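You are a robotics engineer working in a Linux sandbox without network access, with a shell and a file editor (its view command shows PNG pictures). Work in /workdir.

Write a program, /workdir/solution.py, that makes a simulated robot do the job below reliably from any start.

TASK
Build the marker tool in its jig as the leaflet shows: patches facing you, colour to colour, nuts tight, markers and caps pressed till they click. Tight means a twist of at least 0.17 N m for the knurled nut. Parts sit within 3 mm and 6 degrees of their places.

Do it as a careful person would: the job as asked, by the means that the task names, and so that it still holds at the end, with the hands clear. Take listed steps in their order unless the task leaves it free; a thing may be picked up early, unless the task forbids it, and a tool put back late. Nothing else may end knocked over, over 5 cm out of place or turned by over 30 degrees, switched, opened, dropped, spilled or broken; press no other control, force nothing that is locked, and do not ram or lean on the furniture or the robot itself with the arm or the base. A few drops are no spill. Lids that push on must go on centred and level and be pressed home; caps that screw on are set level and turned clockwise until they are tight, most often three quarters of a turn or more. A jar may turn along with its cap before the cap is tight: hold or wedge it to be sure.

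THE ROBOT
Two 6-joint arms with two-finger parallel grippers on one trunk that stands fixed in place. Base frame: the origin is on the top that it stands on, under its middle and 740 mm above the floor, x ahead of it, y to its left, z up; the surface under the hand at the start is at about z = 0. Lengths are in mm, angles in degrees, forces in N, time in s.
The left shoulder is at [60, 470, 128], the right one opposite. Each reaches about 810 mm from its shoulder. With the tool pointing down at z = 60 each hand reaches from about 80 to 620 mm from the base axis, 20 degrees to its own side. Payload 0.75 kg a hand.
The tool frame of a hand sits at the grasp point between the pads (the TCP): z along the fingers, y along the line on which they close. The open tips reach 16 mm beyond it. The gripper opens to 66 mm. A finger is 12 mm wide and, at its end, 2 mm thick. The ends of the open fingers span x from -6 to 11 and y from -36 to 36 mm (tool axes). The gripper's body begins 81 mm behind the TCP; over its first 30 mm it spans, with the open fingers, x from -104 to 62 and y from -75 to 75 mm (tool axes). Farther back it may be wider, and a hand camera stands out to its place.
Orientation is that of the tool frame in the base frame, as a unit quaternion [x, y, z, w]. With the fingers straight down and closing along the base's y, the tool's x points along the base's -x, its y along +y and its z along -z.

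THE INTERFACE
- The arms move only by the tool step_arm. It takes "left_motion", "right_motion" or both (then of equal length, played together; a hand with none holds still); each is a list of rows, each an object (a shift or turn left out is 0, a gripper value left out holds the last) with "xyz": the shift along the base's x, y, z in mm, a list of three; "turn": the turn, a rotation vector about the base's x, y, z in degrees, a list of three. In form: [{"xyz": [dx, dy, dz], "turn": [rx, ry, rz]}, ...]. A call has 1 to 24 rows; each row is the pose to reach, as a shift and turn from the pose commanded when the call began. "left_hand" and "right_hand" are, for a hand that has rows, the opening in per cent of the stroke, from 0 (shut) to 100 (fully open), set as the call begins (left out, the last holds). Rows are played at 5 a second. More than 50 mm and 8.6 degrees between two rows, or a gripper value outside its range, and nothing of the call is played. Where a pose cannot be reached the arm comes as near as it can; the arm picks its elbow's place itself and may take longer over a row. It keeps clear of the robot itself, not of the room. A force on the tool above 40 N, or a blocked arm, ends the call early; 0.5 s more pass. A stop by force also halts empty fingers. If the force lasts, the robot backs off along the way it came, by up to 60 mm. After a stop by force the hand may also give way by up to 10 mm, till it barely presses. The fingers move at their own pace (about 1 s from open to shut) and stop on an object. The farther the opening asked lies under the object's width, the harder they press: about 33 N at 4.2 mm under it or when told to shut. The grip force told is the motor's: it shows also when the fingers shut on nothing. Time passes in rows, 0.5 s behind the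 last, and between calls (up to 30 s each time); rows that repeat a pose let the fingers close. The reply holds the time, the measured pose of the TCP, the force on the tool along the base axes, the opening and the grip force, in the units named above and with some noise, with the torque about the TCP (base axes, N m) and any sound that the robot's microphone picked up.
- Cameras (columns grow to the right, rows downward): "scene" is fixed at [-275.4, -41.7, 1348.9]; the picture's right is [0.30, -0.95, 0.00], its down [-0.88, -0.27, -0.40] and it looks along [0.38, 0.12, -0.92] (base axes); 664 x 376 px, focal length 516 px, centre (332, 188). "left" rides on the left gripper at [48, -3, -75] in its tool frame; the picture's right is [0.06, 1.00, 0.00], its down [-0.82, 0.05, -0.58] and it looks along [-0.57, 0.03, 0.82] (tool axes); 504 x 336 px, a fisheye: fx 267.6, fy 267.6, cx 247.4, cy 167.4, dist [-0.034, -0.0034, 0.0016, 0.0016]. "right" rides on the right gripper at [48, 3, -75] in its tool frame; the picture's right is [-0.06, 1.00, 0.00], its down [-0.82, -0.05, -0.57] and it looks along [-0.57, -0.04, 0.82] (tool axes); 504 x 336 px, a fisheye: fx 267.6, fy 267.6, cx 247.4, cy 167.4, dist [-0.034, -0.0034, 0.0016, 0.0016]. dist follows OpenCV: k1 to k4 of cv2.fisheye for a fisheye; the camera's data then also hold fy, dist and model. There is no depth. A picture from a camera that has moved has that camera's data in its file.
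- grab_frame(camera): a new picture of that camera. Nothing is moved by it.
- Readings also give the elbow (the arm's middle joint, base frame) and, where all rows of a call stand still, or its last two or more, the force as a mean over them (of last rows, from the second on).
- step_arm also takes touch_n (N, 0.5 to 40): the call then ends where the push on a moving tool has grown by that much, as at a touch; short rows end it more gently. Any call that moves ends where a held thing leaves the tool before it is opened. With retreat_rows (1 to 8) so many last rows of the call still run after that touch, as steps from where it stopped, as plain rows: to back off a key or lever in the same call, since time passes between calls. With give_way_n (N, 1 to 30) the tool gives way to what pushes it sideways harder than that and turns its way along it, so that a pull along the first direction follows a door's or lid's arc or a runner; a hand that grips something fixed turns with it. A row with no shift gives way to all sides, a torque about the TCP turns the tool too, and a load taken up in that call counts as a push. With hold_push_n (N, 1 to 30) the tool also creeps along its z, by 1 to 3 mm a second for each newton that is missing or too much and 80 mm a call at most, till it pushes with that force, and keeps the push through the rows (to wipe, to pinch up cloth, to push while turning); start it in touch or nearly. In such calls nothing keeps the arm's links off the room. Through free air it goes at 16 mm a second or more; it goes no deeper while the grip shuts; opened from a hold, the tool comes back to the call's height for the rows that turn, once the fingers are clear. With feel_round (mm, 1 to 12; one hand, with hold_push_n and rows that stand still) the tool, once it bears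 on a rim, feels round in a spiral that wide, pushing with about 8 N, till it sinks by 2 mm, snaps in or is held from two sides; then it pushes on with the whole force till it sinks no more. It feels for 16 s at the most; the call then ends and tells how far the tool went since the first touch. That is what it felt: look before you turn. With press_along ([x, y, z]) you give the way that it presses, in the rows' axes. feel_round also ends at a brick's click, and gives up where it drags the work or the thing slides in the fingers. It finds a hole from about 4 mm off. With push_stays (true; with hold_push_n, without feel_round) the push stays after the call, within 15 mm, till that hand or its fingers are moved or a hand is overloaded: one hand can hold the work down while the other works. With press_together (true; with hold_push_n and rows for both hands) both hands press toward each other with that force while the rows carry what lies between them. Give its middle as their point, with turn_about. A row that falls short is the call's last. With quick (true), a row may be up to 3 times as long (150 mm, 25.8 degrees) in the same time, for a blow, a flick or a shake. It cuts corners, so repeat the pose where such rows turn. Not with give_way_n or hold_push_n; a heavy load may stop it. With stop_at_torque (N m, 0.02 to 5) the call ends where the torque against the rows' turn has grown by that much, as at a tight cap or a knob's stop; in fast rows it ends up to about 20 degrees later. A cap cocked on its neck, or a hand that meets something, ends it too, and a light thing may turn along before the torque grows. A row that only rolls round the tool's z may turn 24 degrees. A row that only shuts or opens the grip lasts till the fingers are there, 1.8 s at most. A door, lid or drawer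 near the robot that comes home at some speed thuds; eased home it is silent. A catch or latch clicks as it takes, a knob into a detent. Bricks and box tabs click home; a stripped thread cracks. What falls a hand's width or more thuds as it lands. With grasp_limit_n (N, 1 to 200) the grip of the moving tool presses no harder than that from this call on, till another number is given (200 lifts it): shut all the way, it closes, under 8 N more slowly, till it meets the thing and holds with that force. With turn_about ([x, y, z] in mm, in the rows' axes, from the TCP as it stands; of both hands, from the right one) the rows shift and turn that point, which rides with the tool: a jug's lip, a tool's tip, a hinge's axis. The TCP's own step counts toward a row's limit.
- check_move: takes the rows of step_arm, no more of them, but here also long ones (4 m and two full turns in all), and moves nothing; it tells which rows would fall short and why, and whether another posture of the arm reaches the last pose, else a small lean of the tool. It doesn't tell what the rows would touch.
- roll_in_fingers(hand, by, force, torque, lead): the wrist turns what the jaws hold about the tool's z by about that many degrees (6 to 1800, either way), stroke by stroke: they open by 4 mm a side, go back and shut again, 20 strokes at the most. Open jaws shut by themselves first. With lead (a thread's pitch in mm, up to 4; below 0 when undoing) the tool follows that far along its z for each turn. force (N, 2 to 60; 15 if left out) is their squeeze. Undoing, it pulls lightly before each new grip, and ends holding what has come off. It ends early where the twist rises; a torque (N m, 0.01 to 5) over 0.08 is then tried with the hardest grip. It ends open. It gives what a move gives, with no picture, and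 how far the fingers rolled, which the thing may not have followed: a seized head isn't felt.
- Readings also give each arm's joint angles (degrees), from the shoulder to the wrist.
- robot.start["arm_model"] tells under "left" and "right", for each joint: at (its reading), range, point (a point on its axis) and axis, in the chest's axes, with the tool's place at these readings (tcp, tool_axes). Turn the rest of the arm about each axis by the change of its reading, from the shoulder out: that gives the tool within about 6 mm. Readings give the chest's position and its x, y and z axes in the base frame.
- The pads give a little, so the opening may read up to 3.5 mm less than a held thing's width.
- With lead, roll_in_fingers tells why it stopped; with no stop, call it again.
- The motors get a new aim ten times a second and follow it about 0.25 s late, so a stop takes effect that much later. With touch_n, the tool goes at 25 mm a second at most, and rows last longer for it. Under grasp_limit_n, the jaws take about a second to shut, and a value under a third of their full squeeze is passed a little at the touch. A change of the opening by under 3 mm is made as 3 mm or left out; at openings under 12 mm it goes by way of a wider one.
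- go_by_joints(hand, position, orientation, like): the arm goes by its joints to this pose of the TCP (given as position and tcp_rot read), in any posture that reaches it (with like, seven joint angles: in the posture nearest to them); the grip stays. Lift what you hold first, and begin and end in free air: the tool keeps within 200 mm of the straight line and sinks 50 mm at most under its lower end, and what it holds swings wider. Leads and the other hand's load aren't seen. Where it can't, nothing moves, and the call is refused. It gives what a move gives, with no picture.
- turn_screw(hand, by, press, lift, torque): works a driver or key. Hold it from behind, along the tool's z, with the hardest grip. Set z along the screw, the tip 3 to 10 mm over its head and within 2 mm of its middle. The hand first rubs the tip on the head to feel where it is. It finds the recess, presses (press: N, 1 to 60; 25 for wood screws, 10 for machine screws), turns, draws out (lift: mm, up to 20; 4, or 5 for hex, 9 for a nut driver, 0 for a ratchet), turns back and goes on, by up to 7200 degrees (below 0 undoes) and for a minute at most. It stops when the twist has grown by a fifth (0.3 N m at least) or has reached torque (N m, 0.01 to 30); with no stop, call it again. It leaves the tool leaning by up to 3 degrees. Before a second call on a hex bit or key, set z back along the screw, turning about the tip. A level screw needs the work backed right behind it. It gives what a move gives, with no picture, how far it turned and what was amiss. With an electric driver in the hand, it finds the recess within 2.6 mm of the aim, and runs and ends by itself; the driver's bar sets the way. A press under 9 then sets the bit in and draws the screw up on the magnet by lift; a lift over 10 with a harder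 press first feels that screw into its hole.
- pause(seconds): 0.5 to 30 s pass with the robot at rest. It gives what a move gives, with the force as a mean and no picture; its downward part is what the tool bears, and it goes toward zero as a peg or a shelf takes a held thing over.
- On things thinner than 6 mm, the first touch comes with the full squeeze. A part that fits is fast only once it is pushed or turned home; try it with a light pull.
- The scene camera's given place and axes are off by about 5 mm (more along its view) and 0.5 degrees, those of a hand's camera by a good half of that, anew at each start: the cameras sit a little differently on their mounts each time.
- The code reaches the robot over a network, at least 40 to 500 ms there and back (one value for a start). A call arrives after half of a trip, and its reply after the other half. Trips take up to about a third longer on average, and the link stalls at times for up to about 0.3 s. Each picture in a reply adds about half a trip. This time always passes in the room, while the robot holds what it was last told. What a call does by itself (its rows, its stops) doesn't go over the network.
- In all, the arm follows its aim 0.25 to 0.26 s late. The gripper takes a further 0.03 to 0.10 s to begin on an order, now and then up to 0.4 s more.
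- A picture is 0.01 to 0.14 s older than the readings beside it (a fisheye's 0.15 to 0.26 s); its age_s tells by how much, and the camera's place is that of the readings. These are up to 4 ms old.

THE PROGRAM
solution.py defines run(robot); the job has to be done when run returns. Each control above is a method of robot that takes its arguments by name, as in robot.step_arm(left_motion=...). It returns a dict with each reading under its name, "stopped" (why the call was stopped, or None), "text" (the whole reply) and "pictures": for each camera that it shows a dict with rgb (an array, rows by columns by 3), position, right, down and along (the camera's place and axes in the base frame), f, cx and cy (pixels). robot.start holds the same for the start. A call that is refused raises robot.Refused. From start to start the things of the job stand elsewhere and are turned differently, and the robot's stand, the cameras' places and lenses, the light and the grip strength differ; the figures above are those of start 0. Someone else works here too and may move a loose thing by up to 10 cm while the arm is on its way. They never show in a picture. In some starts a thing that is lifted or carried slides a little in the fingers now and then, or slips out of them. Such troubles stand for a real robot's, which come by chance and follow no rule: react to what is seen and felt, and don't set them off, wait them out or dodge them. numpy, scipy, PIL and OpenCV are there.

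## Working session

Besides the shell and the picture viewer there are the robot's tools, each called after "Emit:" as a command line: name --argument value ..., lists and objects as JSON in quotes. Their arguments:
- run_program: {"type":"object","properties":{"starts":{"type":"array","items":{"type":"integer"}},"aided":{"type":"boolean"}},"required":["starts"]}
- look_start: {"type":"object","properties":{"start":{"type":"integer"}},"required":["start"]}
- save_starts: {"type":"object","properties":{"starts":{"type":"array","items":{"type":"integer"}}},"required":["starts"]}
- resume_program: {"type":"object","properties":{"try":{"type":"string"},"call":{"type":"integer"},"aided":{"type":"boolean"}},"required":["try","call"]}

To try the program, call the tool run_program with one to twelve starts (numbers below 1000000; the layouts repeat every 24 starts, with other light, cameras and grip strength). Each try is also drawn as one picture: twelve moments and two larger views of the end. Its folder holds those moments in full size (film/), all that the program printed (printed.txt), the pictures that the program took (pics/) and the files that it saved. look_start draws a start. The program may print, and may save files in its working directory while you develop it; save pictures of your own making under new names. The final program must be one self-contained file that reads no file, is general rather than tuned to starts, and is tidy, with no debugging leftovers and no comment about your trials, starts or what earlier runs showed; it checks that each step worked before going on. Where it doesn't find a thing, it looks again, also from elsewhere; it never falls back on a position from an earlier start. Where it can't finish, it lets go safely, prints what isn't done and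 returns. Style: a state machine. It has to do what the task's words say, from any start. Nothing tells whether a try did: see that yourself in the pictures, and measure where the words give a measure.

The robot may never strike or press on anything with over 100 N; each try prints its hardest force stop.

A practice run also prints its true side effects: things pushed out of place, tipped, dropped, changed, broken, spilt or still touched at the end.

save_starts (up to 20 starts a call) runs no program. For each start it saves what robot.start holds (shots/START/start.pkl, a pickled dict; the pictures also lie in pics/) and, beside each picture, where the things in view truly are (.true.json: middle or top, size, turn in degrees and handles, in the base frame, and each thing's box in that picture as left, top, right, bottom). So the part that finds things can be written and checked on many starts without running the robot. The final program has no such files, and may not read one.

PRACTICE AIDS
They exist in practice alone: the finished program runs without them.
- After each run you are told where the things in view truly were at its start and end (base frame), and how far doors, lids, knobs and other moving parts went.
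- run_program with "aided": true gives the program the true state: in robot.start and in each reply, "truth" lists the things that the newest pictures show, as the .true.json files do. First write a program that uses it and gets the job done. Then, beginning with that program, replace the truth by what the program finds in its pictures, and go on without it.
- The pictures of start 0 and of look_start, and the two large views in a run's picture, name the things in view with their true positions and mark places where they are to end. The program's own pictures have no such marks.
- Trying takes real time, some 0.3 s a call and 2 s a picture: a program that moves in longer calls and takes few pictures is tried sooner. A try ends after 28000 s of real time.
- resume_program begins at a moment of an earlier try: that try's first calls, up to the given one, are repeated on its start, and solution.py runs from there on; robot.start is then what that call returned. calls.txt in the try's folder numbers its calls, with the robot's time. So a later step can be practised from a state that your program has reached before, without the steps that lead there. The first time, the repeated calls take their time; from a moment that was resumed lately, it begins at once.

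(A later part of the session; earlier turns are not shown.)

```bash
cd /workdir; cat src/c_view.py src/d_shapes.py src/e_fit.py
```

```text
# ------------------------------------------------------------------ pictures

class View:
    """A picture of a hand's fisheye camera, with the camera's true pose."""

    def __init__(self, arm, picture):
        self.arm, self.width, self.rgb = arm, arm.width, picture["rgb"]
        self.f, self.centre = picture["f"], np.array([picture["cx"], picture["cy"]])
        self.dist = np.asarray(picture["dist"], float)
        u, _, vt = np.linalg.svd(np.c_[picture["right"], picture["down"], picture["along"]])
        self.told = pose(picture["position"], u @ vt) @ inverse(arm.mount)
        self.near = arm.q.copy()
        arm.reading_bias.append(place(inverse(arm.read), self.told[:3, 3]))
        self.q = self.T = self.tool = None
        self.cache = {}
        self.locate()

    def locate(self):
        self.q = self.arm.refine(self.near, self.told @ pose(-np.median(self.arm.reading_bias, axis=0)))
        self.set_pose(self.arm.camera(self.q))

    def set_pose(self, T):
        self.T, self.tool = T, T @ inverse(self.arm.true_mount())

    @property
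    def eye(self):
        return self.T[:3, 3]

    def stretch(self, theta):
        t2, k = theta * theta, self.dist
        return 1 + t2 * (k[0] + t2 * (k[1] + t2 * (k[2] + t2 * k[3])))

    def pixels(self, local):
        """Where points given in the camera's axes show."""
        r = np.hypot(local[..., 0], local[..., 1]) + 1e-9
        theta = np.minimum(np.arctan2(r, local[..., 2]), 1.6)
        return self.centre + local[..., :2] * (self.f * theta * self.stretch(theta) / r)[..., None]

    def project(self, points):
        return self.pixels((np.asarray(points, float) - self.eye) @ self.T[:3, :3])

    def local_rays(self, uv):
        xy = (np.asarray(uv, float) - self.centre) / self.f
        r = np.hypot(xy[..., 0], xy[..., 1]) + 1e-12
        theta = r
        for _ in range(5):
            theta = r / self.stretch(theta)
        return np.concatenate([xy * (np.sin(theta) / r)[..., None], np.cos(theta)[..., None]], -1)

    def rays(self, uv):
        return self.local_rays(uv) @ self.T[:3, :3].T

    def on_level(self, uv, z):
        rays = self.rays(uv)
        return self.eye + rays * ((z - self.eye[2]) / np.minimum(rays[..., 2], -1e-3))[..., None]

    def lens_mask(self):
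        v, u = np.indices(self.rgb.shape[:2])
        return np.hypot(u - self.centre[0], v - self.centre[1]) < 1.03 * self.f


def sample(image, uv, interpolation=cv2.INTER_LINEAR):
    """An image's values at any array of pixel places; zero outside it."""
    flat = np.asarray(uv, np.float32).reshape(-1, 2)
    count = len(flat)
    flat = np.concatenate([flat, np.zeros((1024 - count % 1024, 2), np.float32)]).reshape(-1, 1024, 2)
    values = cv2.remap(image, flat, None, interpolation)
    return values.reshape((-1,) + image.shape[2:])[:count].reshape(np.shape(uv)[:-1] + image.shape[2:])


# --------------------------------------------------------------- calibration

FIX_SPREAD = np.array([1.0, 0.6, 0.8, 2, 2, 2.5, 3, 3, 3, 0.3, 0.3, 0.1, 4, 4, 3])
VIEW_SPREAD = np.array([0.35, 0.35, 0.35, 0.08, 0.08, 0.08])


def find_features(views):
    """Each view's SIFT features, leaving out the fingers, which are dark in all views."""
    sift, found = cv2.SIFT_create(nfeatures=1100, contrastThreshold=0.01), []
    for view in views:
        same = np.array([v.rgb.max(2) for v in views if v.arm is view.arm])
        light = np.percentile(same, 80, axis=0)
        mask = cv2.erode((light > 0.5 * np.percentile(light, 80)).astype(np.uint8), np.ones((9, 9)))
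        keys, marks = sift.detectAndCompute(cv2.cvtColor(view.rgb, cv2.COLOR_RGB2GRAY), mask)
        found.append((np.array([k.pt for k in keys]) - 0.25, np.sqrt(marks / marks.sum(1, keepdims=True))))
    return found


def match_pair(a, b, features_a, features_b, slack):
    """Pairs of features that look alike and whose rays meet, within slack radians, over the bench."""
    rays_a, rays_b, base = a.rays(features_a[0]), b.rays(features_b[0]), b.eye - a.eye
    alike = features_a[1] @ features_b[1].T
    if slack < 0.02:
        alike = np.where(np.abs(unit(np.cross(base, rays_a)) @ rays_b.T) < 2 * slack, alike, 0.0)
    i, j = np.arange(len(alike)), alike.argmax(1)
    second, best = np.sqrt(np.maximum(2 - 2 * np.partition(alike, -2, axis=1)[:, -2:], 0)).T
    keep = (best < 0.8 * second) & (best < 0.45) & (alike.argmax(0)[j] == i)
    i, j = i[keep], j[keep]
    normal = np.cross(rays_a[i], rays_b[j])
    sine = np.linalg.norm(normal, axis=1) + 1e-9
    far_a, far_b = ((np.cross(base, r) * normal).sum(1) / sine ** 2 for r in (rays_b[j], rays_a[i]))
    height = a.eye[2] + far_a * rays_a[i, 2]
    keep = ((np.minimum(far_a, far_b) > 100) & (far_a < 900) & (np.abs(height - 120) < 160 + 600 * slack)
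            & (np.abs(normal @ base) / sine < slack * np.maximum(far_a, far_b)))
    return i[keep], j[keep]


def link_tracks(views, features, slack):
    """Rows of (view, track, u, v) for the features that several views share."""
    parent = {}

    def root(key):
        while parent.setdefault(key, key) != key:
            key = parent[key]
        return key

    for m, n in itertools.combinations(range(len(views)), 2):
        for i, j in zip(*match_pair(views[m], views[n], features[m], features[n], slack)):
            parent[root((m, i))] = root((n, j))
    tracks = {}
    for key in list(parent):
        tracks.setdefault(root(key), []).append(key)
    tracks = [t for t in tracks.values() if len(t) > 2 and len({m for m, _ in t}) == len(t)]
    return np.array([(m, k, *features[m][0][i]) for k, t in enumerate(tracks) for m, i in t])


def adjust_bundle(arms, views, seen, scales):
    """Fits the arms' corrections to the tracks. Returns the well seen points."""
    which, track, uv = seen[:, 0].astype(int), seen[:, 1].astype(int), seen[:, 2:]
    count, points_count, lens = len(views), track.max() + 1, views[0]
    size = 15 * len(arms) + 6 * count
    spread = np.r_[np.tile(FIX_SPREAD, len(arms)), np.tile(VIEW_SPREAD, count)]
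    own, points = np.zeros((count, 6)), None
    for scale in scales:
        poses = np.array([twisted(v.arm.camera(v.q), t) for v, t in zip(views, own)])
        R, eye = poses[which, :3, :3], poses[which, :3, 3]
        if points is None:
            rays = np.einsum("nij,nj->ni", R, lens.local_rays(uv))
            across = np.eye(3) - rays[:, :, None] * rays[:, None]
            A, b = np.zeros((points_count, 3, 3)) + 1e-6 * np.eye(3), np.zeros((points_count, 3))
            np.add.at(A, track, across)
            np.add.at(b, track, np.einsum("nij,nj->ni", across, eye))
            points = np.linalg.solve(A, b[..., None])[..., 0]
        reach = points[track] - eye
        local = np.einsum("nji,nj->ni", R, reach)
        error = lens.pixels(local) - uv
        by_point = np.stack([(lens.pixels(local + 1e-3 * R[:, k]) - uv - error) * 1e3 for k in range(3)], -1)
        by_view = np.concatenate([-by_point, np.radians(np.cross(by_point, reach[:, None]))], -1)
        weight = 4 / scale ** 2 / (1 + (error ** 2).sum(1) / scale ** 2) ** 2
        weigh = lambda A, B: weight[:, None, None] * (A.transpose(0, 2, 1) @ B)
        U, V = np.zeros((count, 6, 6)), np.zeros((points_count, 3, 3)) + 1e-5 * np.eye(3)
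        W = np.zeros((count, points_count, 6, 3))
        pull_view, pull_point = np.zeros((count, 6, 1)), np.zeros((points_count, 3, 1))
        np.add.at(U, which, weigh(by_view, by_view))
        np.add.at(V, track, weigh(by_point, by_point))
        np.add.at(pull_view, which, weigh(by_view, error[..., None]))
        np.add.at(pull_point, track, weigh(by_point, error[..., None]))
        W[which, track] = weigh(by_view, by_point)
        V = np.linalg.inv(V)
        Y = (W @ V).transpose(0, 2, 1, 3).reshape(6 * count, -1)
        W = W.transpose(0, 2, 1, 3).reshape(6 * count, -1)
        S, chain = -Y @ W.T, np.c_[np.zeros((6 * count, size - 6 * count)), np.eye(6 * count)]
        for n, view in enumerate(views):
            rows, first = slice(6 * n, 6 * n + 6), 15 * arms.index(view.arm)
            S[rows, rows] += U[n]
            chain[rows, first:first + 15] = view.arm.camera_jacobian(view.q)
        now = np.concatenate([arm.fix for arm in arms] + [own.ravel()])
        step = -np.linalg.solve(chain.T @ S @ chain + np.diag(spread ** -2.0),
                                chain.T @ (pull_view.ravel() - Y @ pull_point.ravel()) + now / spread ** 2)
        points -= (V @ (pull_point + (W.T @ (chain @ step)).reshape(-1, 3, 1)))[..., 0]
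        for n, arm in enumerate(arms):
            arm.fix += step[15 * n:15 * n + 15]
        own += step[15 * len(arms):].reshape(-1, 6)
    for view, twist in zip(views, own):
        view.set_pose(twisted(view.arm.camera(view.q), twist))
    good = np.hypot(*error.T) < 1.2
    print(len(seen), good.sum(), np.bincount(which[good], minlength=count), np.sqrt((own ** 2).mean(0)).round(2))  # DEV
    return points[np.bincount(track[good], minlength=points_count) > 2]


def calibrate(arms, views):
    """Finds both arms' corrections from views of the bench. Returns points of the scene."""
    for view in views:
        view.locate()
    features = find_features(views)
    adjust_bundle(arms, views, link_tracks(views, features, 0.1), [24] * 2 + [12] * 2 + [6] * 3 + [3] * 3 + [1.5] * 3)
    return adjust_bundle(arms, views, link_tracks(views, features, 0.008), [3] * 2 + [1.5] * 3 + [1.0] * 3)


# -------------------------------------------------------------------- shapes

EDGE_STEP = 1.0


def stroke(a, b):
    """Points and directions along a straight edge."""
    a, b = np.array(a, float), np.array(b, float)
    count = max(1, round(norm(b - a) / EDGE_STEP))
    return np.c_[a + (b - a) * ((np.arange(count) + 0.5) / count)[:, None], np.tile(unit(b - a), (count, 1))]


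def ring(z, r, x=0.0, y=0.0):
    a = np.linspace(0, 2 * np.pi, max(12, round(2 * np.pi * r / EDGE_STEP)), endpoint=False)
    return np.c_[x + r * np.cos(a), y + r * np.sin(a), z + 0 * a, -np.sin(a), np.cos(a), 0 * a]


def outline(*corners):
    return np.vstack([stroke(a, b) for a, b in zip(corners, corners[1:] + corners[:1])])


def box_edges(x0, x1, y0, y1, z0, z1):
    corners = [(x0, y0), (x1, y0), (x1, y1), (x0, y1)]
    return np.vstack([outline(*[(x, y, z) for x, y in corners]) for z in (z0, z1)]
                     + [stroke((x, y, z0), (x, y, z1)) for x, y in corners])


class Shape:
    """Boxes (x0, x1, y0, y1, z0, z1), cylinders (x, y, z0, z1, r) and further edges marked on them.

    A smooth shape shows no edges but the marked ones; a clear one hides nothing.
    """

    def __init__(self, boxes=(), rounds=(), marks=(), smooth=False, clear=False):
        self.boxes = np.array(boxes, float).reshape(-1, 3, 2)
        self.rounds = np.array(rounds, float).reshape(-1, 5)
        self.clear = clear
        edges = [box_edges(*b) for b in boxes] + [ring(z, r, x, y) for x, y, z0, z1, r in rounds for z in (z0, z1)]
        edges = np.vstack(edges)
        side = unit(np.cross(edges[:, 3:], np.where(np.abs(edges[:, 5:]) > 0.5, EX, EZ)))
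        up = np.cross(edges[:, 3:], side)
        inside = sum(self.distance(edges[:, :3] + 0.2 * (a * side + b * up)) < 0 for a in (-1, 1) for b in (-1, 1))
        self.edges = np.vstack([edges[(inside % 2 == 1) & (not smooth)]] + list(marks))
        self.middle = (edges[:, :3].min(0) + edges[:, :3].max(0)) / 2
        self.radius = np.linalg.norm(edges[:, :3] - self.middle, axis=1).max()
        self.hull = edges[inside < 4][::5, :3]
        self.rims = edges[::3, :3]

    def distance(self, points):
        """Signed distance of points from the solid."""
        p, parts = points[..., None, :], []
        if len(self.boxes):
            out = np.maximum(self.boxes[..., 0] - p, p - self.boxes[..., 1])
            parts.append(np.sqrt((np.maximum(out, 0) ** 2).sum(-1)) + np.minimum(out.max(-1), 0))
        if len(self.rounds):
            x, y, z0, z1, r = self.rounds.T
            a, b = np.hypot(p[..., 0] - x, p[..., 1] - y) - r, np.maximum(z0 - p[..., 2], p[..., 2] - z1)
            parts.append(np.hypot(np.maximum(a, 0), np.maximum(b, 0)) + np.minimum(np.maximum(a, b), 0))
        return np.concatenate(parts, -1).min(-1)

    def hides(self, eye, points, margin=-0.3):
        """Whether the solid, grown by a margin, stands between an eye and each point."""
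        hidden = np.zeros(len(points), bool)
        if self.clear:
            return hidden
        d = (points - eye + 1e-7)[:, None]
        if len(self.boxes):
            a, b = (self.boxes[..., 0] - margin - eye) / d, (self.boxes[..., 1] + margin - eye) / d
            first, last = np.minimum(a, b).max(-1), np.maximum(a, b).min(-1)
            hidden |= ((first < last) & (first < 1) & (last > 0)).any(1)
        if len(self.rounds):
            x, y, z0, z1, r = self.rounds.T
            ex, ey, dx, dy, dz = eye[0] - x, eye[1] - y, d[..., 0], d[..., 1], d[..., 2]
            dd = dx * dx + dy * dy
            mid = -(ex * dx + ey * dy) / dd
            half = np.sqrt(np.maximum(mid * mid - (ex * ex + ey * ey - (r + margin) ** 2) / dd, 0))
            a, b = (z0 - margin - eye[2]) / dz, (z1 + margin - eye[2]) / dz
            first, last = np.maximum(mid - half, np.minimum(a, b)), np.minimum(mid + half, np.maximum(a, b))
            hidden |= ((first < last) & (first < 1) & (last > 0)).any(1)
        return hidden

    def seen_edges(self, eye, stride=1):
        """The edges and the outlines of the cylinders that an eye can see."""
        edges = [self.edges]
        for x, y, z0, z1, r in self.rounds:
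            far, toward = math.hypot(eye[0] - x, eye[1] - y), math.atan2(eye[1] - y, eye[0] - x)
            for a in (toward + math.acos(r / far), toward - math.acos(r / far)) if far > 1.5 * r else ():
                edges.append(stroke(*[(x + r * math.cos(a), y + r * math.sin(a), z) for z in (z0, z1)]))
        edges = np.vstack(edges)[::stride]
        return edges[~self.hides(eye, edges[:, :3])]


def turned_shape(*steps, **looks):
    """A part turned about its z axis, from steps (z0, z1, r)."""
    return Shape(rounds=[(0, 0, *step) for step in steps], **looks)


class Thing:
    def __init__(self, kind, shape, T=None, colour=None):
        self.kind, self.shape, self.T, self.colour = kind, shape, T, colour

    def __str__(self):
        return f"{self.colour} {self.kind}" if self.colour else self.kind

    @property
    def middle(self):
        return place(self.T, self.shape.middle)

    @property
    def axis(self):
        return self.T[:3, 2]

    def distance(self, points):
        return self.shape.distance(place(inverse(self.T), points))

    def hides(self, eye, points, margin=1.0):
        back = inverse(self.T)
        return self.shape.hides(place(back, eye), place(back, points), margin)


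# The hand, in the tool's axes. A finger's sections: z, x from, x to, inner face, outer face.
FINGER = np.array([[16, -2.5, 9, 0, 2], [-30, -20, 21, 1.5, 22], [-55, -30, 30, 3, 24], [-80, -22, 22, 3, 24]])
HAND_BALLS = np.array([(x, y, -94, 19) for x in (-18, 12) for y in range(-60, 61, 20)]
                      + [(50, 0, -79, 14), (-86, 0, -108, 29), (-66, 0, -110, 29), (0, 0, -125, 34),
                         (0, -22, -160, 40), (0, 22, -160, 40), (0, 0, -200, 48)], float)


def finger_points(width, heights, across=(0, 0.5, 1)):
    """Points on both fingers' faces."""
    x0, x1, inner, outer = (np.interp(-np.asarray(heights), -FINGER[:, 0], FINGER[:, k]) for k in (1, 2, 3, 4))
    return np.array([np.vstack([np.c_[x0 + t * (x1 - x0), side * (width / 2 + face), heights]
                                for t in across for face in (inner, outer)]) for side in (-1, 1)])


# ------------------------------------------------------------- fitting edges

def open_mask(view):
    """The pixels that show neither the fingers nor the lens's rim."""
    if "open" not in view.cache:
        mask = view.lens_mask().astype(np.uint8)
        back = inverse(view.arm.true_mount())
        for finger in finger_points(view.width, np.linspace(16, -68, 20), (0, 0.5, 1)):
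            uv = view.pixels(place(back, finger))
            for a in range(19):
                cv2.fillConvexPoly(mask, cv2.convexHull(np.vstack([uv[a::20], uv[a + 1::20]]).astype(np.int32)), 0)
        view.cache["open"] = cv2.erode(mask, np.ones((7, 7)), borderType=cv2.BORDER_CONSTANT, borderValue=0)
    return view.cache["open"]


def in_sight(view, points, others=(), margin=1.0):
    """Where points show in a view, and which of them nothing hides."""
    uv = view.project(points)
    seen = sample(open_mask(view), uv, cv2.INTER_NEAREST) > 0
    for other in others:
        if seen.any() and lies_between(other, view.eye, points[seen]):
            seen[seen] = ~other.hides(view.eye, points[seen], margin)
    return uv, seen


def lies_between(thing, eye, points):
    reach, to = points - eye, thing.middle - eye
    along = np.clip(reach @ to / (reach ** 2).sum(1), 0, 1)
    return ((reach * along[:, None] - to) ** 2).sum(1).min() < (thing.shape.radius + 3) ** 2


def edge_map(view, blur=0.0):
    """How strong an edge each pixel has, in units of the grain, as a vector of twice its direction."""
    if ("edges", 0.0) not in view.cache:
        rgb = view.rgb.astype(np.float32)
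        grey = rgb.mean(2, keepdims=True)
        image = cv2.GaussianBlur(grey + 1.6 * (rgb - grey), (0, 0), 0.7)
        gx, gy = cv2.Scharr(image, -1, 1, 0), cv2.Scharr(image, -1, 0, 1)
        field = np.dstack([(gx * gx - gy * gy).sum(2), 2 * (gx * gy).sum(2)])
        grain = np.percentile(np.hypot(field[..., 0], field[..., 1])[open_mask(view) > 0], 35)
        view.cache["edges", 0.0] = field / np.float32(grain)
    if ("edges", blur) not in view.cache:
        field = cv2.GaussianBlur(view.cache["edges", 0.0], (0, 0), 0.8)
        field *= (open_mask(view) / (np.hypot(field[..., 0], field[..., 1]) + 8))[..., None]
        view.cache["edges", blur] = cv2.GaussianBlur(field, (0, 0), blur)
    return view.cache["edges", blur]


def edge_samples(view, shape, T, others=(), spacing=2.5):
    """A shape's visible edge points: where they are, where they show, and the normals there."""
    eye = place(inverse(T), view.eye)
    edges = shape.seen_edges(eye, max(1, int(spacing * norm(eye - shape.middle) / view.f / EDGE_STEP)))
    points = place(T, edges[:, :3])
    uv, seen = in_sight(view, points, others)
    points, uv = points[seen], uv[seen]
    along = view.project(points + 0.1 * edges[seen, 3:] @ T[:3, :3].T) - uv
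    long = np.hypot(*along.T) > 0.03 * view.f / norm(eye - shape.middle)
    return points[long], uv[long], unit(along[long, ::-1] * (1, -1))


def across(field, uv, normals):
    """The strength of the edges at uv that lie across the normals."""
    values = sample(field, uv)
    nx, ny = normals[..., 0], normals[..., 1]
    return values[..., 0] * (nx * nx - ny * ny) + values[..., 1] * 2 * nx * ny


def nearest_edges(view, uv, normals, reach, wire=False):
    """For each sample, the distance along its normal to the likeliest edge, and how clear that is."""
    steps = np.arange(-math.ceil(2 * reach) - 2, math.ceil(2 * reach) + 3.0)
    places = uv[:, None] + steps[:, None] * normals[:, None]
    along = normals[:, None, ::-1] * (1.0, -1.0)
    strength = np.maximum(sum(across(edge_map(view), places + k * along, normals[:, None]) for k in (-1, 0, 1)) / 3, 0)
    if wire:
        strength = ndimage.gaussian_filter1d(strength, 1.3, axis=1)
    strength = np.sqrt(strength) * sample(open_mask(view), places, cv2.INTER_NEAREST)
    before, here, after = strength[:, :-2], strength[:, 1:-1], strength[:, 2:]
    peak = (here >= before) & (here > after)
    offset = steps[1:-1] + np.clip(0.5 * (after - before) / np.maximum(2 * here - before - after, 1e-6), -0.5, 0.5)
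    clear = peak * here ** 2 / (here ** 2 + 10) * (0.5 + 0.5 * here / (here.max(1, keepdims=True) + 1e-6))
    best = (np.arange(len(uv)), (clear * np.exp(-0.5 * (offset / reach) ** 2)).argmax(1))
    return offset[best], clear[best]


def fit_edges(shape, T, views, spread, others=(), reaches=(4, 3, 2, 1.5, 1, 1), axes=None, about=None):
    """Moves a shape from T until its edges lie on those of the views.

    spread is how far T may be off: shift and turn about the given axes.
    Returns the pose, and the share of its edges that were found.
    """
    axes = np.kron(np.eye(2), np.eye(3) if axes is None else axes)
    about = place(T, shape.middle if about is None else about)
    first, moved, share = T, np.zeros(6), 0.0
    for reach in reaches:
        A, b = np.diag(np.asarray(spread, float) ** -2), -moved / np.square(spread)
        found = count = 0
        for view in views:
            points, uv, normals = edge_samples(view, shape, T, others)
            if len(points) < 4:
                continue
            offset, clear = nearest_edges(view, uv, normals, reach, shape.clear)
            shift = np.stack([((view.project(points + 0.01 * e) - uv) * normals).sum(1) * 100 for e in np.eye(3)], 1)
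            J = np.c_[shift, np.radians(np.cross(points - about - axes[:3, :3] @ moved[:3], shift))] @ axes
            weight = clear / (1 + (offset / reach) ** 2) ** 2
            weight *= 2 / reach / (1 + weight.sum() / 150)
            A += J.T @ (J * weight[:, None])
            b += J.T @ (weight * offset)
            found, count = found + (clear * np.exp(-0.5 * (offset / 0.9) ** 2)).sum(), count + len(points)
        moved += np.linalg.solve(A, b)
        T, share = twisted(first, axes @ moved, about), found / (count + 10)
    return T, share
```

```bash
cd /workdir; cat src/f_parts.py src/g_room.py src/i_grasp.py
```

```text
# --------------------------------------------------------------------- parts

COLOURS = ("orange", "purple", "teal")
ROUND = ("spring", "plunger", "nut", "marker", "cap")
BORES, STUDS = (-30.0, 0.0, 30.0), (-66.0, 66.0)
HOUSING_TOP, PLATE_TOP, SEAT = 80.0, 90.0, 10.0


def jig_shape():
    boxes = [(-109.5, 109.5, -44, 44, 0, 10)]
    for side in (-1, 1):
        span = lambda a, b: sorted((side * a, side * b))
        boxes += [(*span(56, 85), -23.8, 23.8, 10, 74.7), (*span(78.3, 85), -23.8, 23.8, 74.7, 84.5),
                  (*span(56, 78.3), -23.8, -17.4, 74.7, 84.5), (*span(56, 78.3), 17.4, 23.8, 74.7, 84.5)]
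    return Shape(boxes, marks=[ring(10, 4.7, x, y) for x in (-98, 98) for y in (-33, 33)])


def patch(x):
    return outline(*[(x + dx, -17, z) for dx, z in ((-11.4, 51.3), (11.4, 51.3), (11.4, 75.7), (-11.4, 75.7))])


SHAPES = {
    "jig": jig_shape(),
    "marker rack": Shape([(-85, 85, -85, 25, 0, 8.5), (-75, 75, -16, 16, 8.5, 40.5)],
                         [(x, -62, 8.5, 23.5, 4.9) for x in (-52, 0, 52)]),
    "plate rack": Shape([(-90, 90, -90.5, 28.6, 0, 8), (-49, -42, -23, 23, 8, 16), (42, 49, -23, 23, 8, 16)],
                        [(x, -62.6, 8, 20.3, 6.4) for x in (-55, 0, 55)]),
    "housing": Shape([(-78, 78, -17, 17, 64.7, 80), (-46.5, 46.5, -17, 17, 8.3, 64.7)],
                     [(0, 0, 0, 3, 30)] + [(x, 0, 80, 98, 2.3) for x in STUDS],
                     [ring(80, 11.25, x) for x in BORES] + [patch(x) for x in BORES]),
    "plate": Shape([(-78, 78, -17, 17, 0, 10)], (),
                   [ring(10, 10.2, x) for x in BORES] + [ring(10, 3.5, x) for x in STUDS]),
    "spring": turned_shape((0, 30, 10.2), clear=True),
    "plunger": turned_shape((2, 34.5, 10.95), (34.5, 50, 9), marks=[ring(50, 6.1)]),
    "nut": turned_shape((4, 15, 11.9), (15, 16, 11.05), marks=[ring(16, 3.0)]),
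    "marker": turned_shape((3, 84.5, 5.7), (84.5, 86.3, 7), (86.3, 107.6, 5), (107.6, 117, 2.85), (117, 121, 1.7)),
    "cap": turned_shape((0, 47, 7.4), (47, 49.1, 6.6), marks=[ring(0, 7.35), ring(0, 5.9), ring(49.1, 6.6)], smooth=True),
}


# ------------------------------------------------------------- keeping clear

FINGER_STATIONS = np.array([16, 10, 4, -3, -11, -20, -30, -42, -55, -72])
STRAYS = 40.0
FOOT_ZONE = turned_shape((0, 86, 115))


def body_balls(arm, q, width):
    """Balls (x, y, z, radius) that cover an arm with its hand. The fingers are points and come first."""
    T, points, axes = arm.chain(q + arm.fix[:6])
    fingers = finger_points(width, FINGER_STATIONS).reshape(-1, 3)
    hand = np.vstack([np.c_[fingers, np.zeros(len(fingers))], HAND_BALLS])
    hand[:, :3] = place(T, hand[:, :3])
    shoulder, elbow, wrist = points[1:4]
    corner = shoulder + turn(-axes[1] * 11.31) @ (elbow - shoulder) * 0.98
    links = [(*(elbow + t * (wrist - elbow)), 36) for t in np.linspace(0.1, 0.9, 6)]
    links += [(*(p + side * 33 * axes[1]), 24) for p in (corner, elbow) for side in (-1, 1)]
    return np.vstack([hand, links]) + np.r_[arm.fix[12:], 0]


def guard_gap(arm, q, width):
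    """How far the hand is from the zone round its arm's foot that the robot, going by its readings, keeps out of."""
    if norm((arm.nominal(q)[:3, 3] - arm.shoulder)[:2]) > 300:
        return math.inf
    balls = body_balls(arm, q - arm.fix[:6], width)
    return (FOOT_ZONE.distance(balls[:, :3] - arm.fix[12:] - arm.shoulder * (1, 1, 0)) - balls[:, 3]).min()


def fixed_things():
    """The robot's pole and the arms' feet."""
    foot = turned_shape((0, 22, 112), (22, 150, 66))
    return [Thing("pole", turned_shape((0, 900, 52)), pose()),
            Thing("foot", foot, pose((60, 470, 0))), Thing("foot", foot, pose((60, -470, 0)))]


class Room:
    """What the hands have to keep clear of."""

    def __init__(self):
        self.things = fixed_things()
        self.wall = 595.0

    def standing(self, *skip):
        return [t for t in self.things if t.T is not None and t not in skip]

    def gaps(self, balls, skip=()):
        """Each ball's distance from the nearest thing, up to 40 mm."""
        centres, radii = balls[:, :3], balls[:, 3]
        gaps = np.minimum(self.wall - centres[:, 1] - radii, 40.0)
        things = self.standing(*skip)
        middles, sizes = np.array([t.middle for t in things]), np.array([t.shape.radius for t in things])
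        near = np.linalg.norm(centres - middles[:, None], axis=2) < sizes[:, None] + radii + 40
        for thing, which in zip(things, near):
            if which.any():
                gaps[which] = np.minimum(gaps[which], thing.distance(centres[which]) - radii[which])
        return gaps

    def clearance(self, arm, q, width):
        """How far an arm and its load are from everything, and from the layer where strays may lie."""
        balls = body_balls(arm, q, width)
        if arm.load is not None:
            hull = place(arm.tool(q) @ arm.hold, arm.load.shape.hull)
            balls = np.vstack([balls, np.c_[hull, np.zeros(len(hull))]])
        return min(self.gaps(balls, [arm.load]).min(), (balls[:, 2] - balls[:, 3]).min() - STRAYS, guard_gap(arm, q, width))

    def leg_is_free(self, arm, a, b, width, needs):
        """Whether the joints can go straight from a to b. needs gives the room wanted at a point."""
        ends = arm.tool(a)[:3, 3], arm.tool(b)[:3, 3]
        count = math.ceil(max(norm(ends[0] - ends[1]) / 18, np.abs(b - a).max() / 5, 1))
        for i in sorted(range(1, count + 1), key=lambda i: -(i & -i)):
            q = a + (b - a) * i / count
            if self.clearance(arm, q, width) < needs(q):
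                return False
        return True

    def way(self, arm, goal, width, thorough=True):
        """Joint readings that lead to the goal through free air, or None."""
        ends = [(arm.tool(q)[:3, 3], self.clearance(arm, q, width)) for q in (arm.q, goal)]
        for most, growth in ((18.0, 0.12), (9.0, 0.04))[:1 + thorough]:
            def needs(q):
                at = arm.tool(q)[:3, 3]
                return min([most] + [room - 2 + growth * norm(at - end) for end, room in ends])

            def free(a, b):
                key = a.tobytes() + b.tobytes()
                if key not in known:
                    known[key] = self.leg_is_free(arm, a, b, width, needs)
                return known[key]

            known = {}
            way = plain_way(arm, goal, free)
            if way is not None:
                return way
        return grown_way(arm.q, goal, free) if thorough else None


def detours(arm, q):
    """Joint readings above and beside q."""
    T = arm.tool(q)
    out = unit((T[:3, 3] - arm.shoulder) * (1, 1, 0))
    steps = ((50, 0), (110, 0), (60, 60), (60, -60), (170, 0), (130, 110), (130, -110), (0, 90))
    found = [arm.solve(shifted(T, up * EZ + away * out), q) for up, away in steps]
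    return [new for new in found if new is not None] + [q - (0, lift, 0, 0, 0, 0) for lift in (8, 16) if q[1] > 0]


def plain_way(arm, goal, free):
    """The shortest of the ways over a few likely points whose legs are all free."""
    start = arm.q
    if free(start, goal):
        return [goal]
    firsts = [q for q in detours(arm, start) if free(start, q)]
    lasts = [q for q in detours(arm, goal) if free(q, goal)]
    high = [np.r_[max(q[0], 20), -5, 85, 0, 90, q[5]] for q in (start, goal, (start + goal) / 2)]
    ways = [[q] for q in firsts + lasts + detours(arm, (start + goal) / 2) + high] + [[a, b] for a in firsts for b in lasts]
    ways += [[a, m, b] for a in firsts[:2] for m in high for b in lasts[:2]]
    length = lambda way: np.abs(np.diff([start, *way, goal], axis=0)[:, :5]).sum() + 15 * len(way)
    for way in sorted(ways, key=length):
        if all(free(a, b) for a, b in zip([start] + way, way + [goal])):
            return way + [goal]
    return None


def grown_way(start, goal, free):
    """A way found by growing random trees from both ends till they can be joined, or None."""
    random, trees = np.random.default_rng(0), ([[start]], [[goal]])
    low = np.maximum(np.minimum(start, goal) - (30, 40, 40, 30, 30, 30), JOINT_RANGE[:, 0] + 5)
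    high = np.minimum(np.maximum(start, goal) + (30, 10, 25, 30, 30, 30), JOINT_RANGE[:, 1] - 5)
    nearest = lambda tree, q: min(tree, key=lambda branch: norm(branch[-1] - q))
    for n in range(500):
        aim = random.uniform(low, high)
        branch = nearest(trees[n % 2], aim)
        new = branch[-1] + unit(aim - branch[-1]) * random.uniform(4, 25)
        if new[4] > 12 and free(branch[-1], new):
            trees[n % 2].append(branch + [new])
            other = nearest(trees[1 - n % 2], new)
            if free(new, other[-1]):
                way = (branch + [new] + other[::-1])[::1 - 2 * (n % 2)]
                short = [0]
                while short[-1] < len(way) - 1:
                    at = short[-1]
                    short.append(next((k for k in range(len(way) - 1, at + 1, -1) if free(way[at], way[k])), at + 1))
                return [way[k] for k in short[1:]]
    return None


# ----------------------------------------------------------- planning grasps

PAD_MIDDLE, FINGER_END = 2.7, 16.0
HOVER = 42.0
LEFT_SHOULDER = Linkage("left").shoulder
# For each kind: its width in the fingers, the height of the grasp and that of the fingertips
# when the tool is upright, and how far it is lifted to come free.
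GRIPS = {"housing": (34, 68, 59, 30), "plate": (34, 5.5, 1.8, 35), "spring": (20.4, 22, 17.5, 40),
         "plunger": (18, 43, 37, 40), "nut": (23.2, 11, 6, 40), "marker": (11.4, 58, 50, 48), "cap": (15.2, 31, 24, 45)}
LEANS = {"housing": (0, 15, -15, 30, -30), "plate": (0, 8, -8), "nut": (0,),
         "marker": (0, 15, 25, 35, 45, 55, 65, 75)}
ANY_LEAN = (0, 12, -12, 22, -22, 32, -32, 45, -45, 55, -55, 65, -65, 78, -78, 90, -90, 105, -105, 120, -120)


class Grasp:
    """A thing's pose in the hand, its width there, the point between the pads, and a cost."""

    def __init__(self, R, point, pad, width, cost):
        self.hold, self.point, self.width, self.cost = inverse(pose(point - R @ pad, R)), point, width, cost


def grasps_of(thing, ferry):
    """The ways to hold a thing. One that is only ferried may be held at any slant, by an end or end to end."""
    width, height, tips, _ = GRIPS[thing.kind]
    lying, awkward = is_lying(thing.T), ferry and thing.kind in ROUND
    length = 2 * thing.shape.middle[2]

    def pad(slant, edge):
        deep, slant = height - tips, math.radians(abs(slant))
        if lying:
            deep = min(deep, (thing.shape.rounds[0, 4] - 1.4 - 5.5 * math.sin(slant)) / max(math.cos(slant), 0.1))
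        return np.array([(0.5 if thing.kind == "nut" else PAD_MIDDLE) + edge, 0, FINGER_END - deep])

    places = [(height, 0, 0)]
    if awkward:
        places += [(z, 0, 5 + abs(z / length - 0.5) * 15) for z in length * np.array([0.08, 0.3, 0.92])] if lying else [
            (height, edge, 8) for edge in (-3.5, 3.5)]
    leans = ANY_LEAN if awkward else LEANS.get(thing.kind, ANY_LEAN[:13])
    for (z, edge, extra), lean, look in itertools.product(places, leans, (0,) if thing.kind in ROUND else (0, 180)):
        if not lying or abs(lean) > 33:
            cost = extra + ((abs(lean) - 90 * (lying and ferry)) / 22) ** 2 + 3 * (lean < -20 and not ferry)
            yield Grasp(tool_turn(look, lean), z * EZ, pad(90 - abs(lean), edge), width, cost)
    if awkward and lying and thing.kind in ("spring", "plunger", "cap"):
        for edge, slant, side in itertools.product((0, -3.5, 3.5), (0, 12, -12, 22, -22, 32, -32, 42, -42), (1, -1)):
            R = about(2, slant) @ np.c_[-side * EY, -side * EZ, EX]
            cost = 2 + 6 * (edge != 0) + (slant / 22) ** 2
            yield Grasp(R, thing.shape.middle, pad(slant, edge), np.ptp(thing.shape.rims[:, 2]), cost)


def spins_of(thing, T):
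    """The poses that are as good as T, by the thing's symmetry."""
    if thing.kind not in ROUND:
        return [T @ flat_pose(0, 0, 0, a) for a in ((0, 180) if thing.kind == "plate" else (0,))]
    if is_lying(T):
        level = unit(np.cross(EZ, T[:3, 2]))
        return [pose(T[:3, 3], np.c_[np.cross(y, T[:3, 2]), y, T[:3, 2]]) for y in (level, -level)]
    return [T @ flat_pose(0, 0, 0, a) for a in range(0, 360, 15)]


def sources_of(thing):
    """The equal poses at which a thing may be taken."""
    sources = spins_of(thing, thing.T)
    if thing.kind == "spring" and is_lying(thing.T):
        sources += spins_of(thing, end_for_end(thing))
    return sources


def reachable(arm, T):
    """The joint readings for a pose in the usual posture, or None."""
    return next((q for q in arm.solutions(T, 6) if q[4] > 14 and q[2] > 30), None)


def strain(q):
    return (abs(q[5]) / 150) ** 4 + (q[3] / 45) ** 2 + (max(55 - q[2], 0) / 15) ** 2 + (max(40 - q[4], 0) / 20) ** 2


def crowding(room, arm, q, width, thing):
    """A cost for how close the hand comes to other things; infinite where it would touch."""
    balls = body_balls(arm, q, width)
    fingers, floor = balls[:, 3] == 0, support(room.standing(), balls[:, :2])
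    if (balls[:, 2] - floor).min() < -1:
        return math.inf
    balls[:, 2] = np.maximum(balls[:, 2], floor + 3)
    gaps = room.gaps(balls, [thing])
    finger_gap = gaps[fingers].min()
    body_gap = min(gaps[~fingers].min(), (balls[~fingers, 2] - balls[~fingers, 3]).min(), guard_gap(arm, q, width))
    return math.inf if finger_gap < 0.8 or body_gap < 3 else 6 / (finger_gap + 1) + 25 / (body_gap + 2)


def backed(T, distance):
    return T @ pose((0, 0, -distance))


def best_approach(room, arm, thing, poses, grasp, rise, bound=math.inf):
    """Of a thing's equal poses, the one best worked at with a grasp: (cost, pose, opening), or None."""
    best, options = None, []
    for T in poses:
        tool = T @ inverse(grasp.hold)
        qs = [reachable(arm, at) for at in (tool, backed(tool, HOVER), shifted(tool, rise * EZ))]
        if all(q is not None and np.abs(q - qs[0]).max() < 60 for q in qs):
            options.append((max(strain(q) for q in qs), T, qs))
    for cost, T, qs in sorted(options, key=lambda option: option[0]):
        eye, point = arm.camera(qs[1])[:3, 3], place(T, [grasp.point])
        if cost < bound and not any(t.hides(eye, point, 4)[0] for t in room.standing(thing) if t.kind in ROUND):
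            for spare in (20, 12, 7):
                width, total = min(grasp.width + spare, 66), cost + 14 / spare
                for q, share in zip(qs, (1, 0.2, 0.2)):
                    if total < bound:
                        total += share * crowding(room, arm, q, width, thing)
                if total < bound:
                    best, bound = (total, T, width), total
    return best


class Plan:
    """How an arm takes a thing (at one of its equal poses) and where it puts it."""

    def __init__(self, cost, arm, grasp, source, opening, target, release):
        self.cost, self.arm, self.grasp = cost, arm, grasp
        self.source, self.opening, self.target, self.release = source, opening, target, release


def takes_of(room, arm, thing, ferry):
    """The good ways to take a thing, the best first: (cost, grasp, pose, opening)."""
    takes, bound = [], math.inf
    for grasp in sorted(grasps_of(thing, ferry), key=lambda grasp: grasp.cost):
        take = grasp.cost < bound and best_approach(room, arm, thing, sources_of(thing), grasp, GRIPS[thing.kind][3])
        if take:
            takes.append((grasp.cost + take[0], grasp, *take[1:]))
            bound = min(bound, takes[-1][0] + 5) if ferry else bound
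    return sorted(takes, key=lambda take: take[0])


def plan_move(room, arm, thing, takes, target, rise):
    """The best plan to bring a thing to a target from a height above it, or None."""
    best, bound = None, math.inf
    for cost, grasp, source, opening in takes:
        put = cost + 1 < bound and best_approach(room, arm, thing, spins_of(thing, target), grasp, rise, bound - cost)
        if put:
            bound = cost + put[0]
            best = Plan(bound, arm, grasp, source, opening, *put[1:])
    return best


def plan_fit(room, arm, thing, goal, rise):
    return plan_move(room, arm, thing, takes_of(room, arm, thing, False), goal, rise)


def free_spots(room, thing, arm):
    """Free places on the bench where an arm may set a thing down for the left one, the best first."""
    points = Chart([], (120, 440, -80, 460), 20).points(10).reshape(-1, 3)
    gaps = np.min([t.distance(points) for t in room.standing(thing)], axis=0) - thing.shape.radius
    reach = lambda shoulder: np.linalg.norm((points - shoulder)[:, :2], axis=1)
    cost = 900 / np.clip(gaps, 1e-3, 70) + sum(np.maximum(np.abs(reach(shoulder) - 360) - 110, 0) ** 2 / 400
                                               for shoulder in (arm.shoulder, LEFT_SHOULDER))
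    spots = []
    for i in np.argsort(cost):
        if cost[i] < 110 and all(norm(points[i, :2] - spot[:2]) > 35 for spot in spots):
            spots.append(points[i] * (1, 1, 0))
    return spots[:8]


def resting_poses(thing, spot):
    if is_lying(thing.T) or thing.kind in ("cap", "marker"):
        return [lying_pose(thing.shape, spot, yaw) for yaw in range(0, 360, 45)]
    return [flat_pose(*spot, yaw) for yaw in ((0,) if thing.kind in ROUND else range(0, 360, 45))]


def plan_aside(room, arm, left, thing, goal, rise):
    """A plan to set a thing down on the bench, from where the left arm can bring it to its goal; or None."""
    takes, was = takes_of(room, arm, thing, True), thing.T
    for spot in free_spots(room, thing, arm) if takes else ():
        options = []
        for thing.T in resting_poses(thing, spot):
            onward = plan_fit(room, left, thing, goal, rise)
            if onward is not None:
                options.append((onward.cost, thing.T))
        thing.T = was
        for _, T in sorted(options, key=lambda option: option[0]):
            plan = plan_move(room, arm, thing, takes, T, 50)
            if plan is not None:
                return plan
    return None


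def viewpoint(room, arm, point, look, far, skip, slant):
    """Joint readings from which the camera sees a point well, about along a heading; or None."""
    options = []
    for swing, lean, more in itertools.product((0, 25, -25, 55, -55), (5, -12, 22, 40), (0, 45, 100)):
        options.append((abs(swing) / 30 + abs(lean - slant) / 25 + more / 35, look + swing, lean, far + more))
    for _, toward, lean, distance in sorted(options):
        R = tool_turn(toward, lean)
        eye = point - distance * R @ arm.mount[:3, :3] @ unit([0, -0.26, 1])
        q = reachable(arm, pose(eye - R @ arm.true_mount()[:3, 3], R))
        if q is not None and room.clearance(arm, q, 66) > 10:
            if not any(t.hides(eye, point[None], 4)[0] for t in room.standing(*skip)):
                return q
    return None
```

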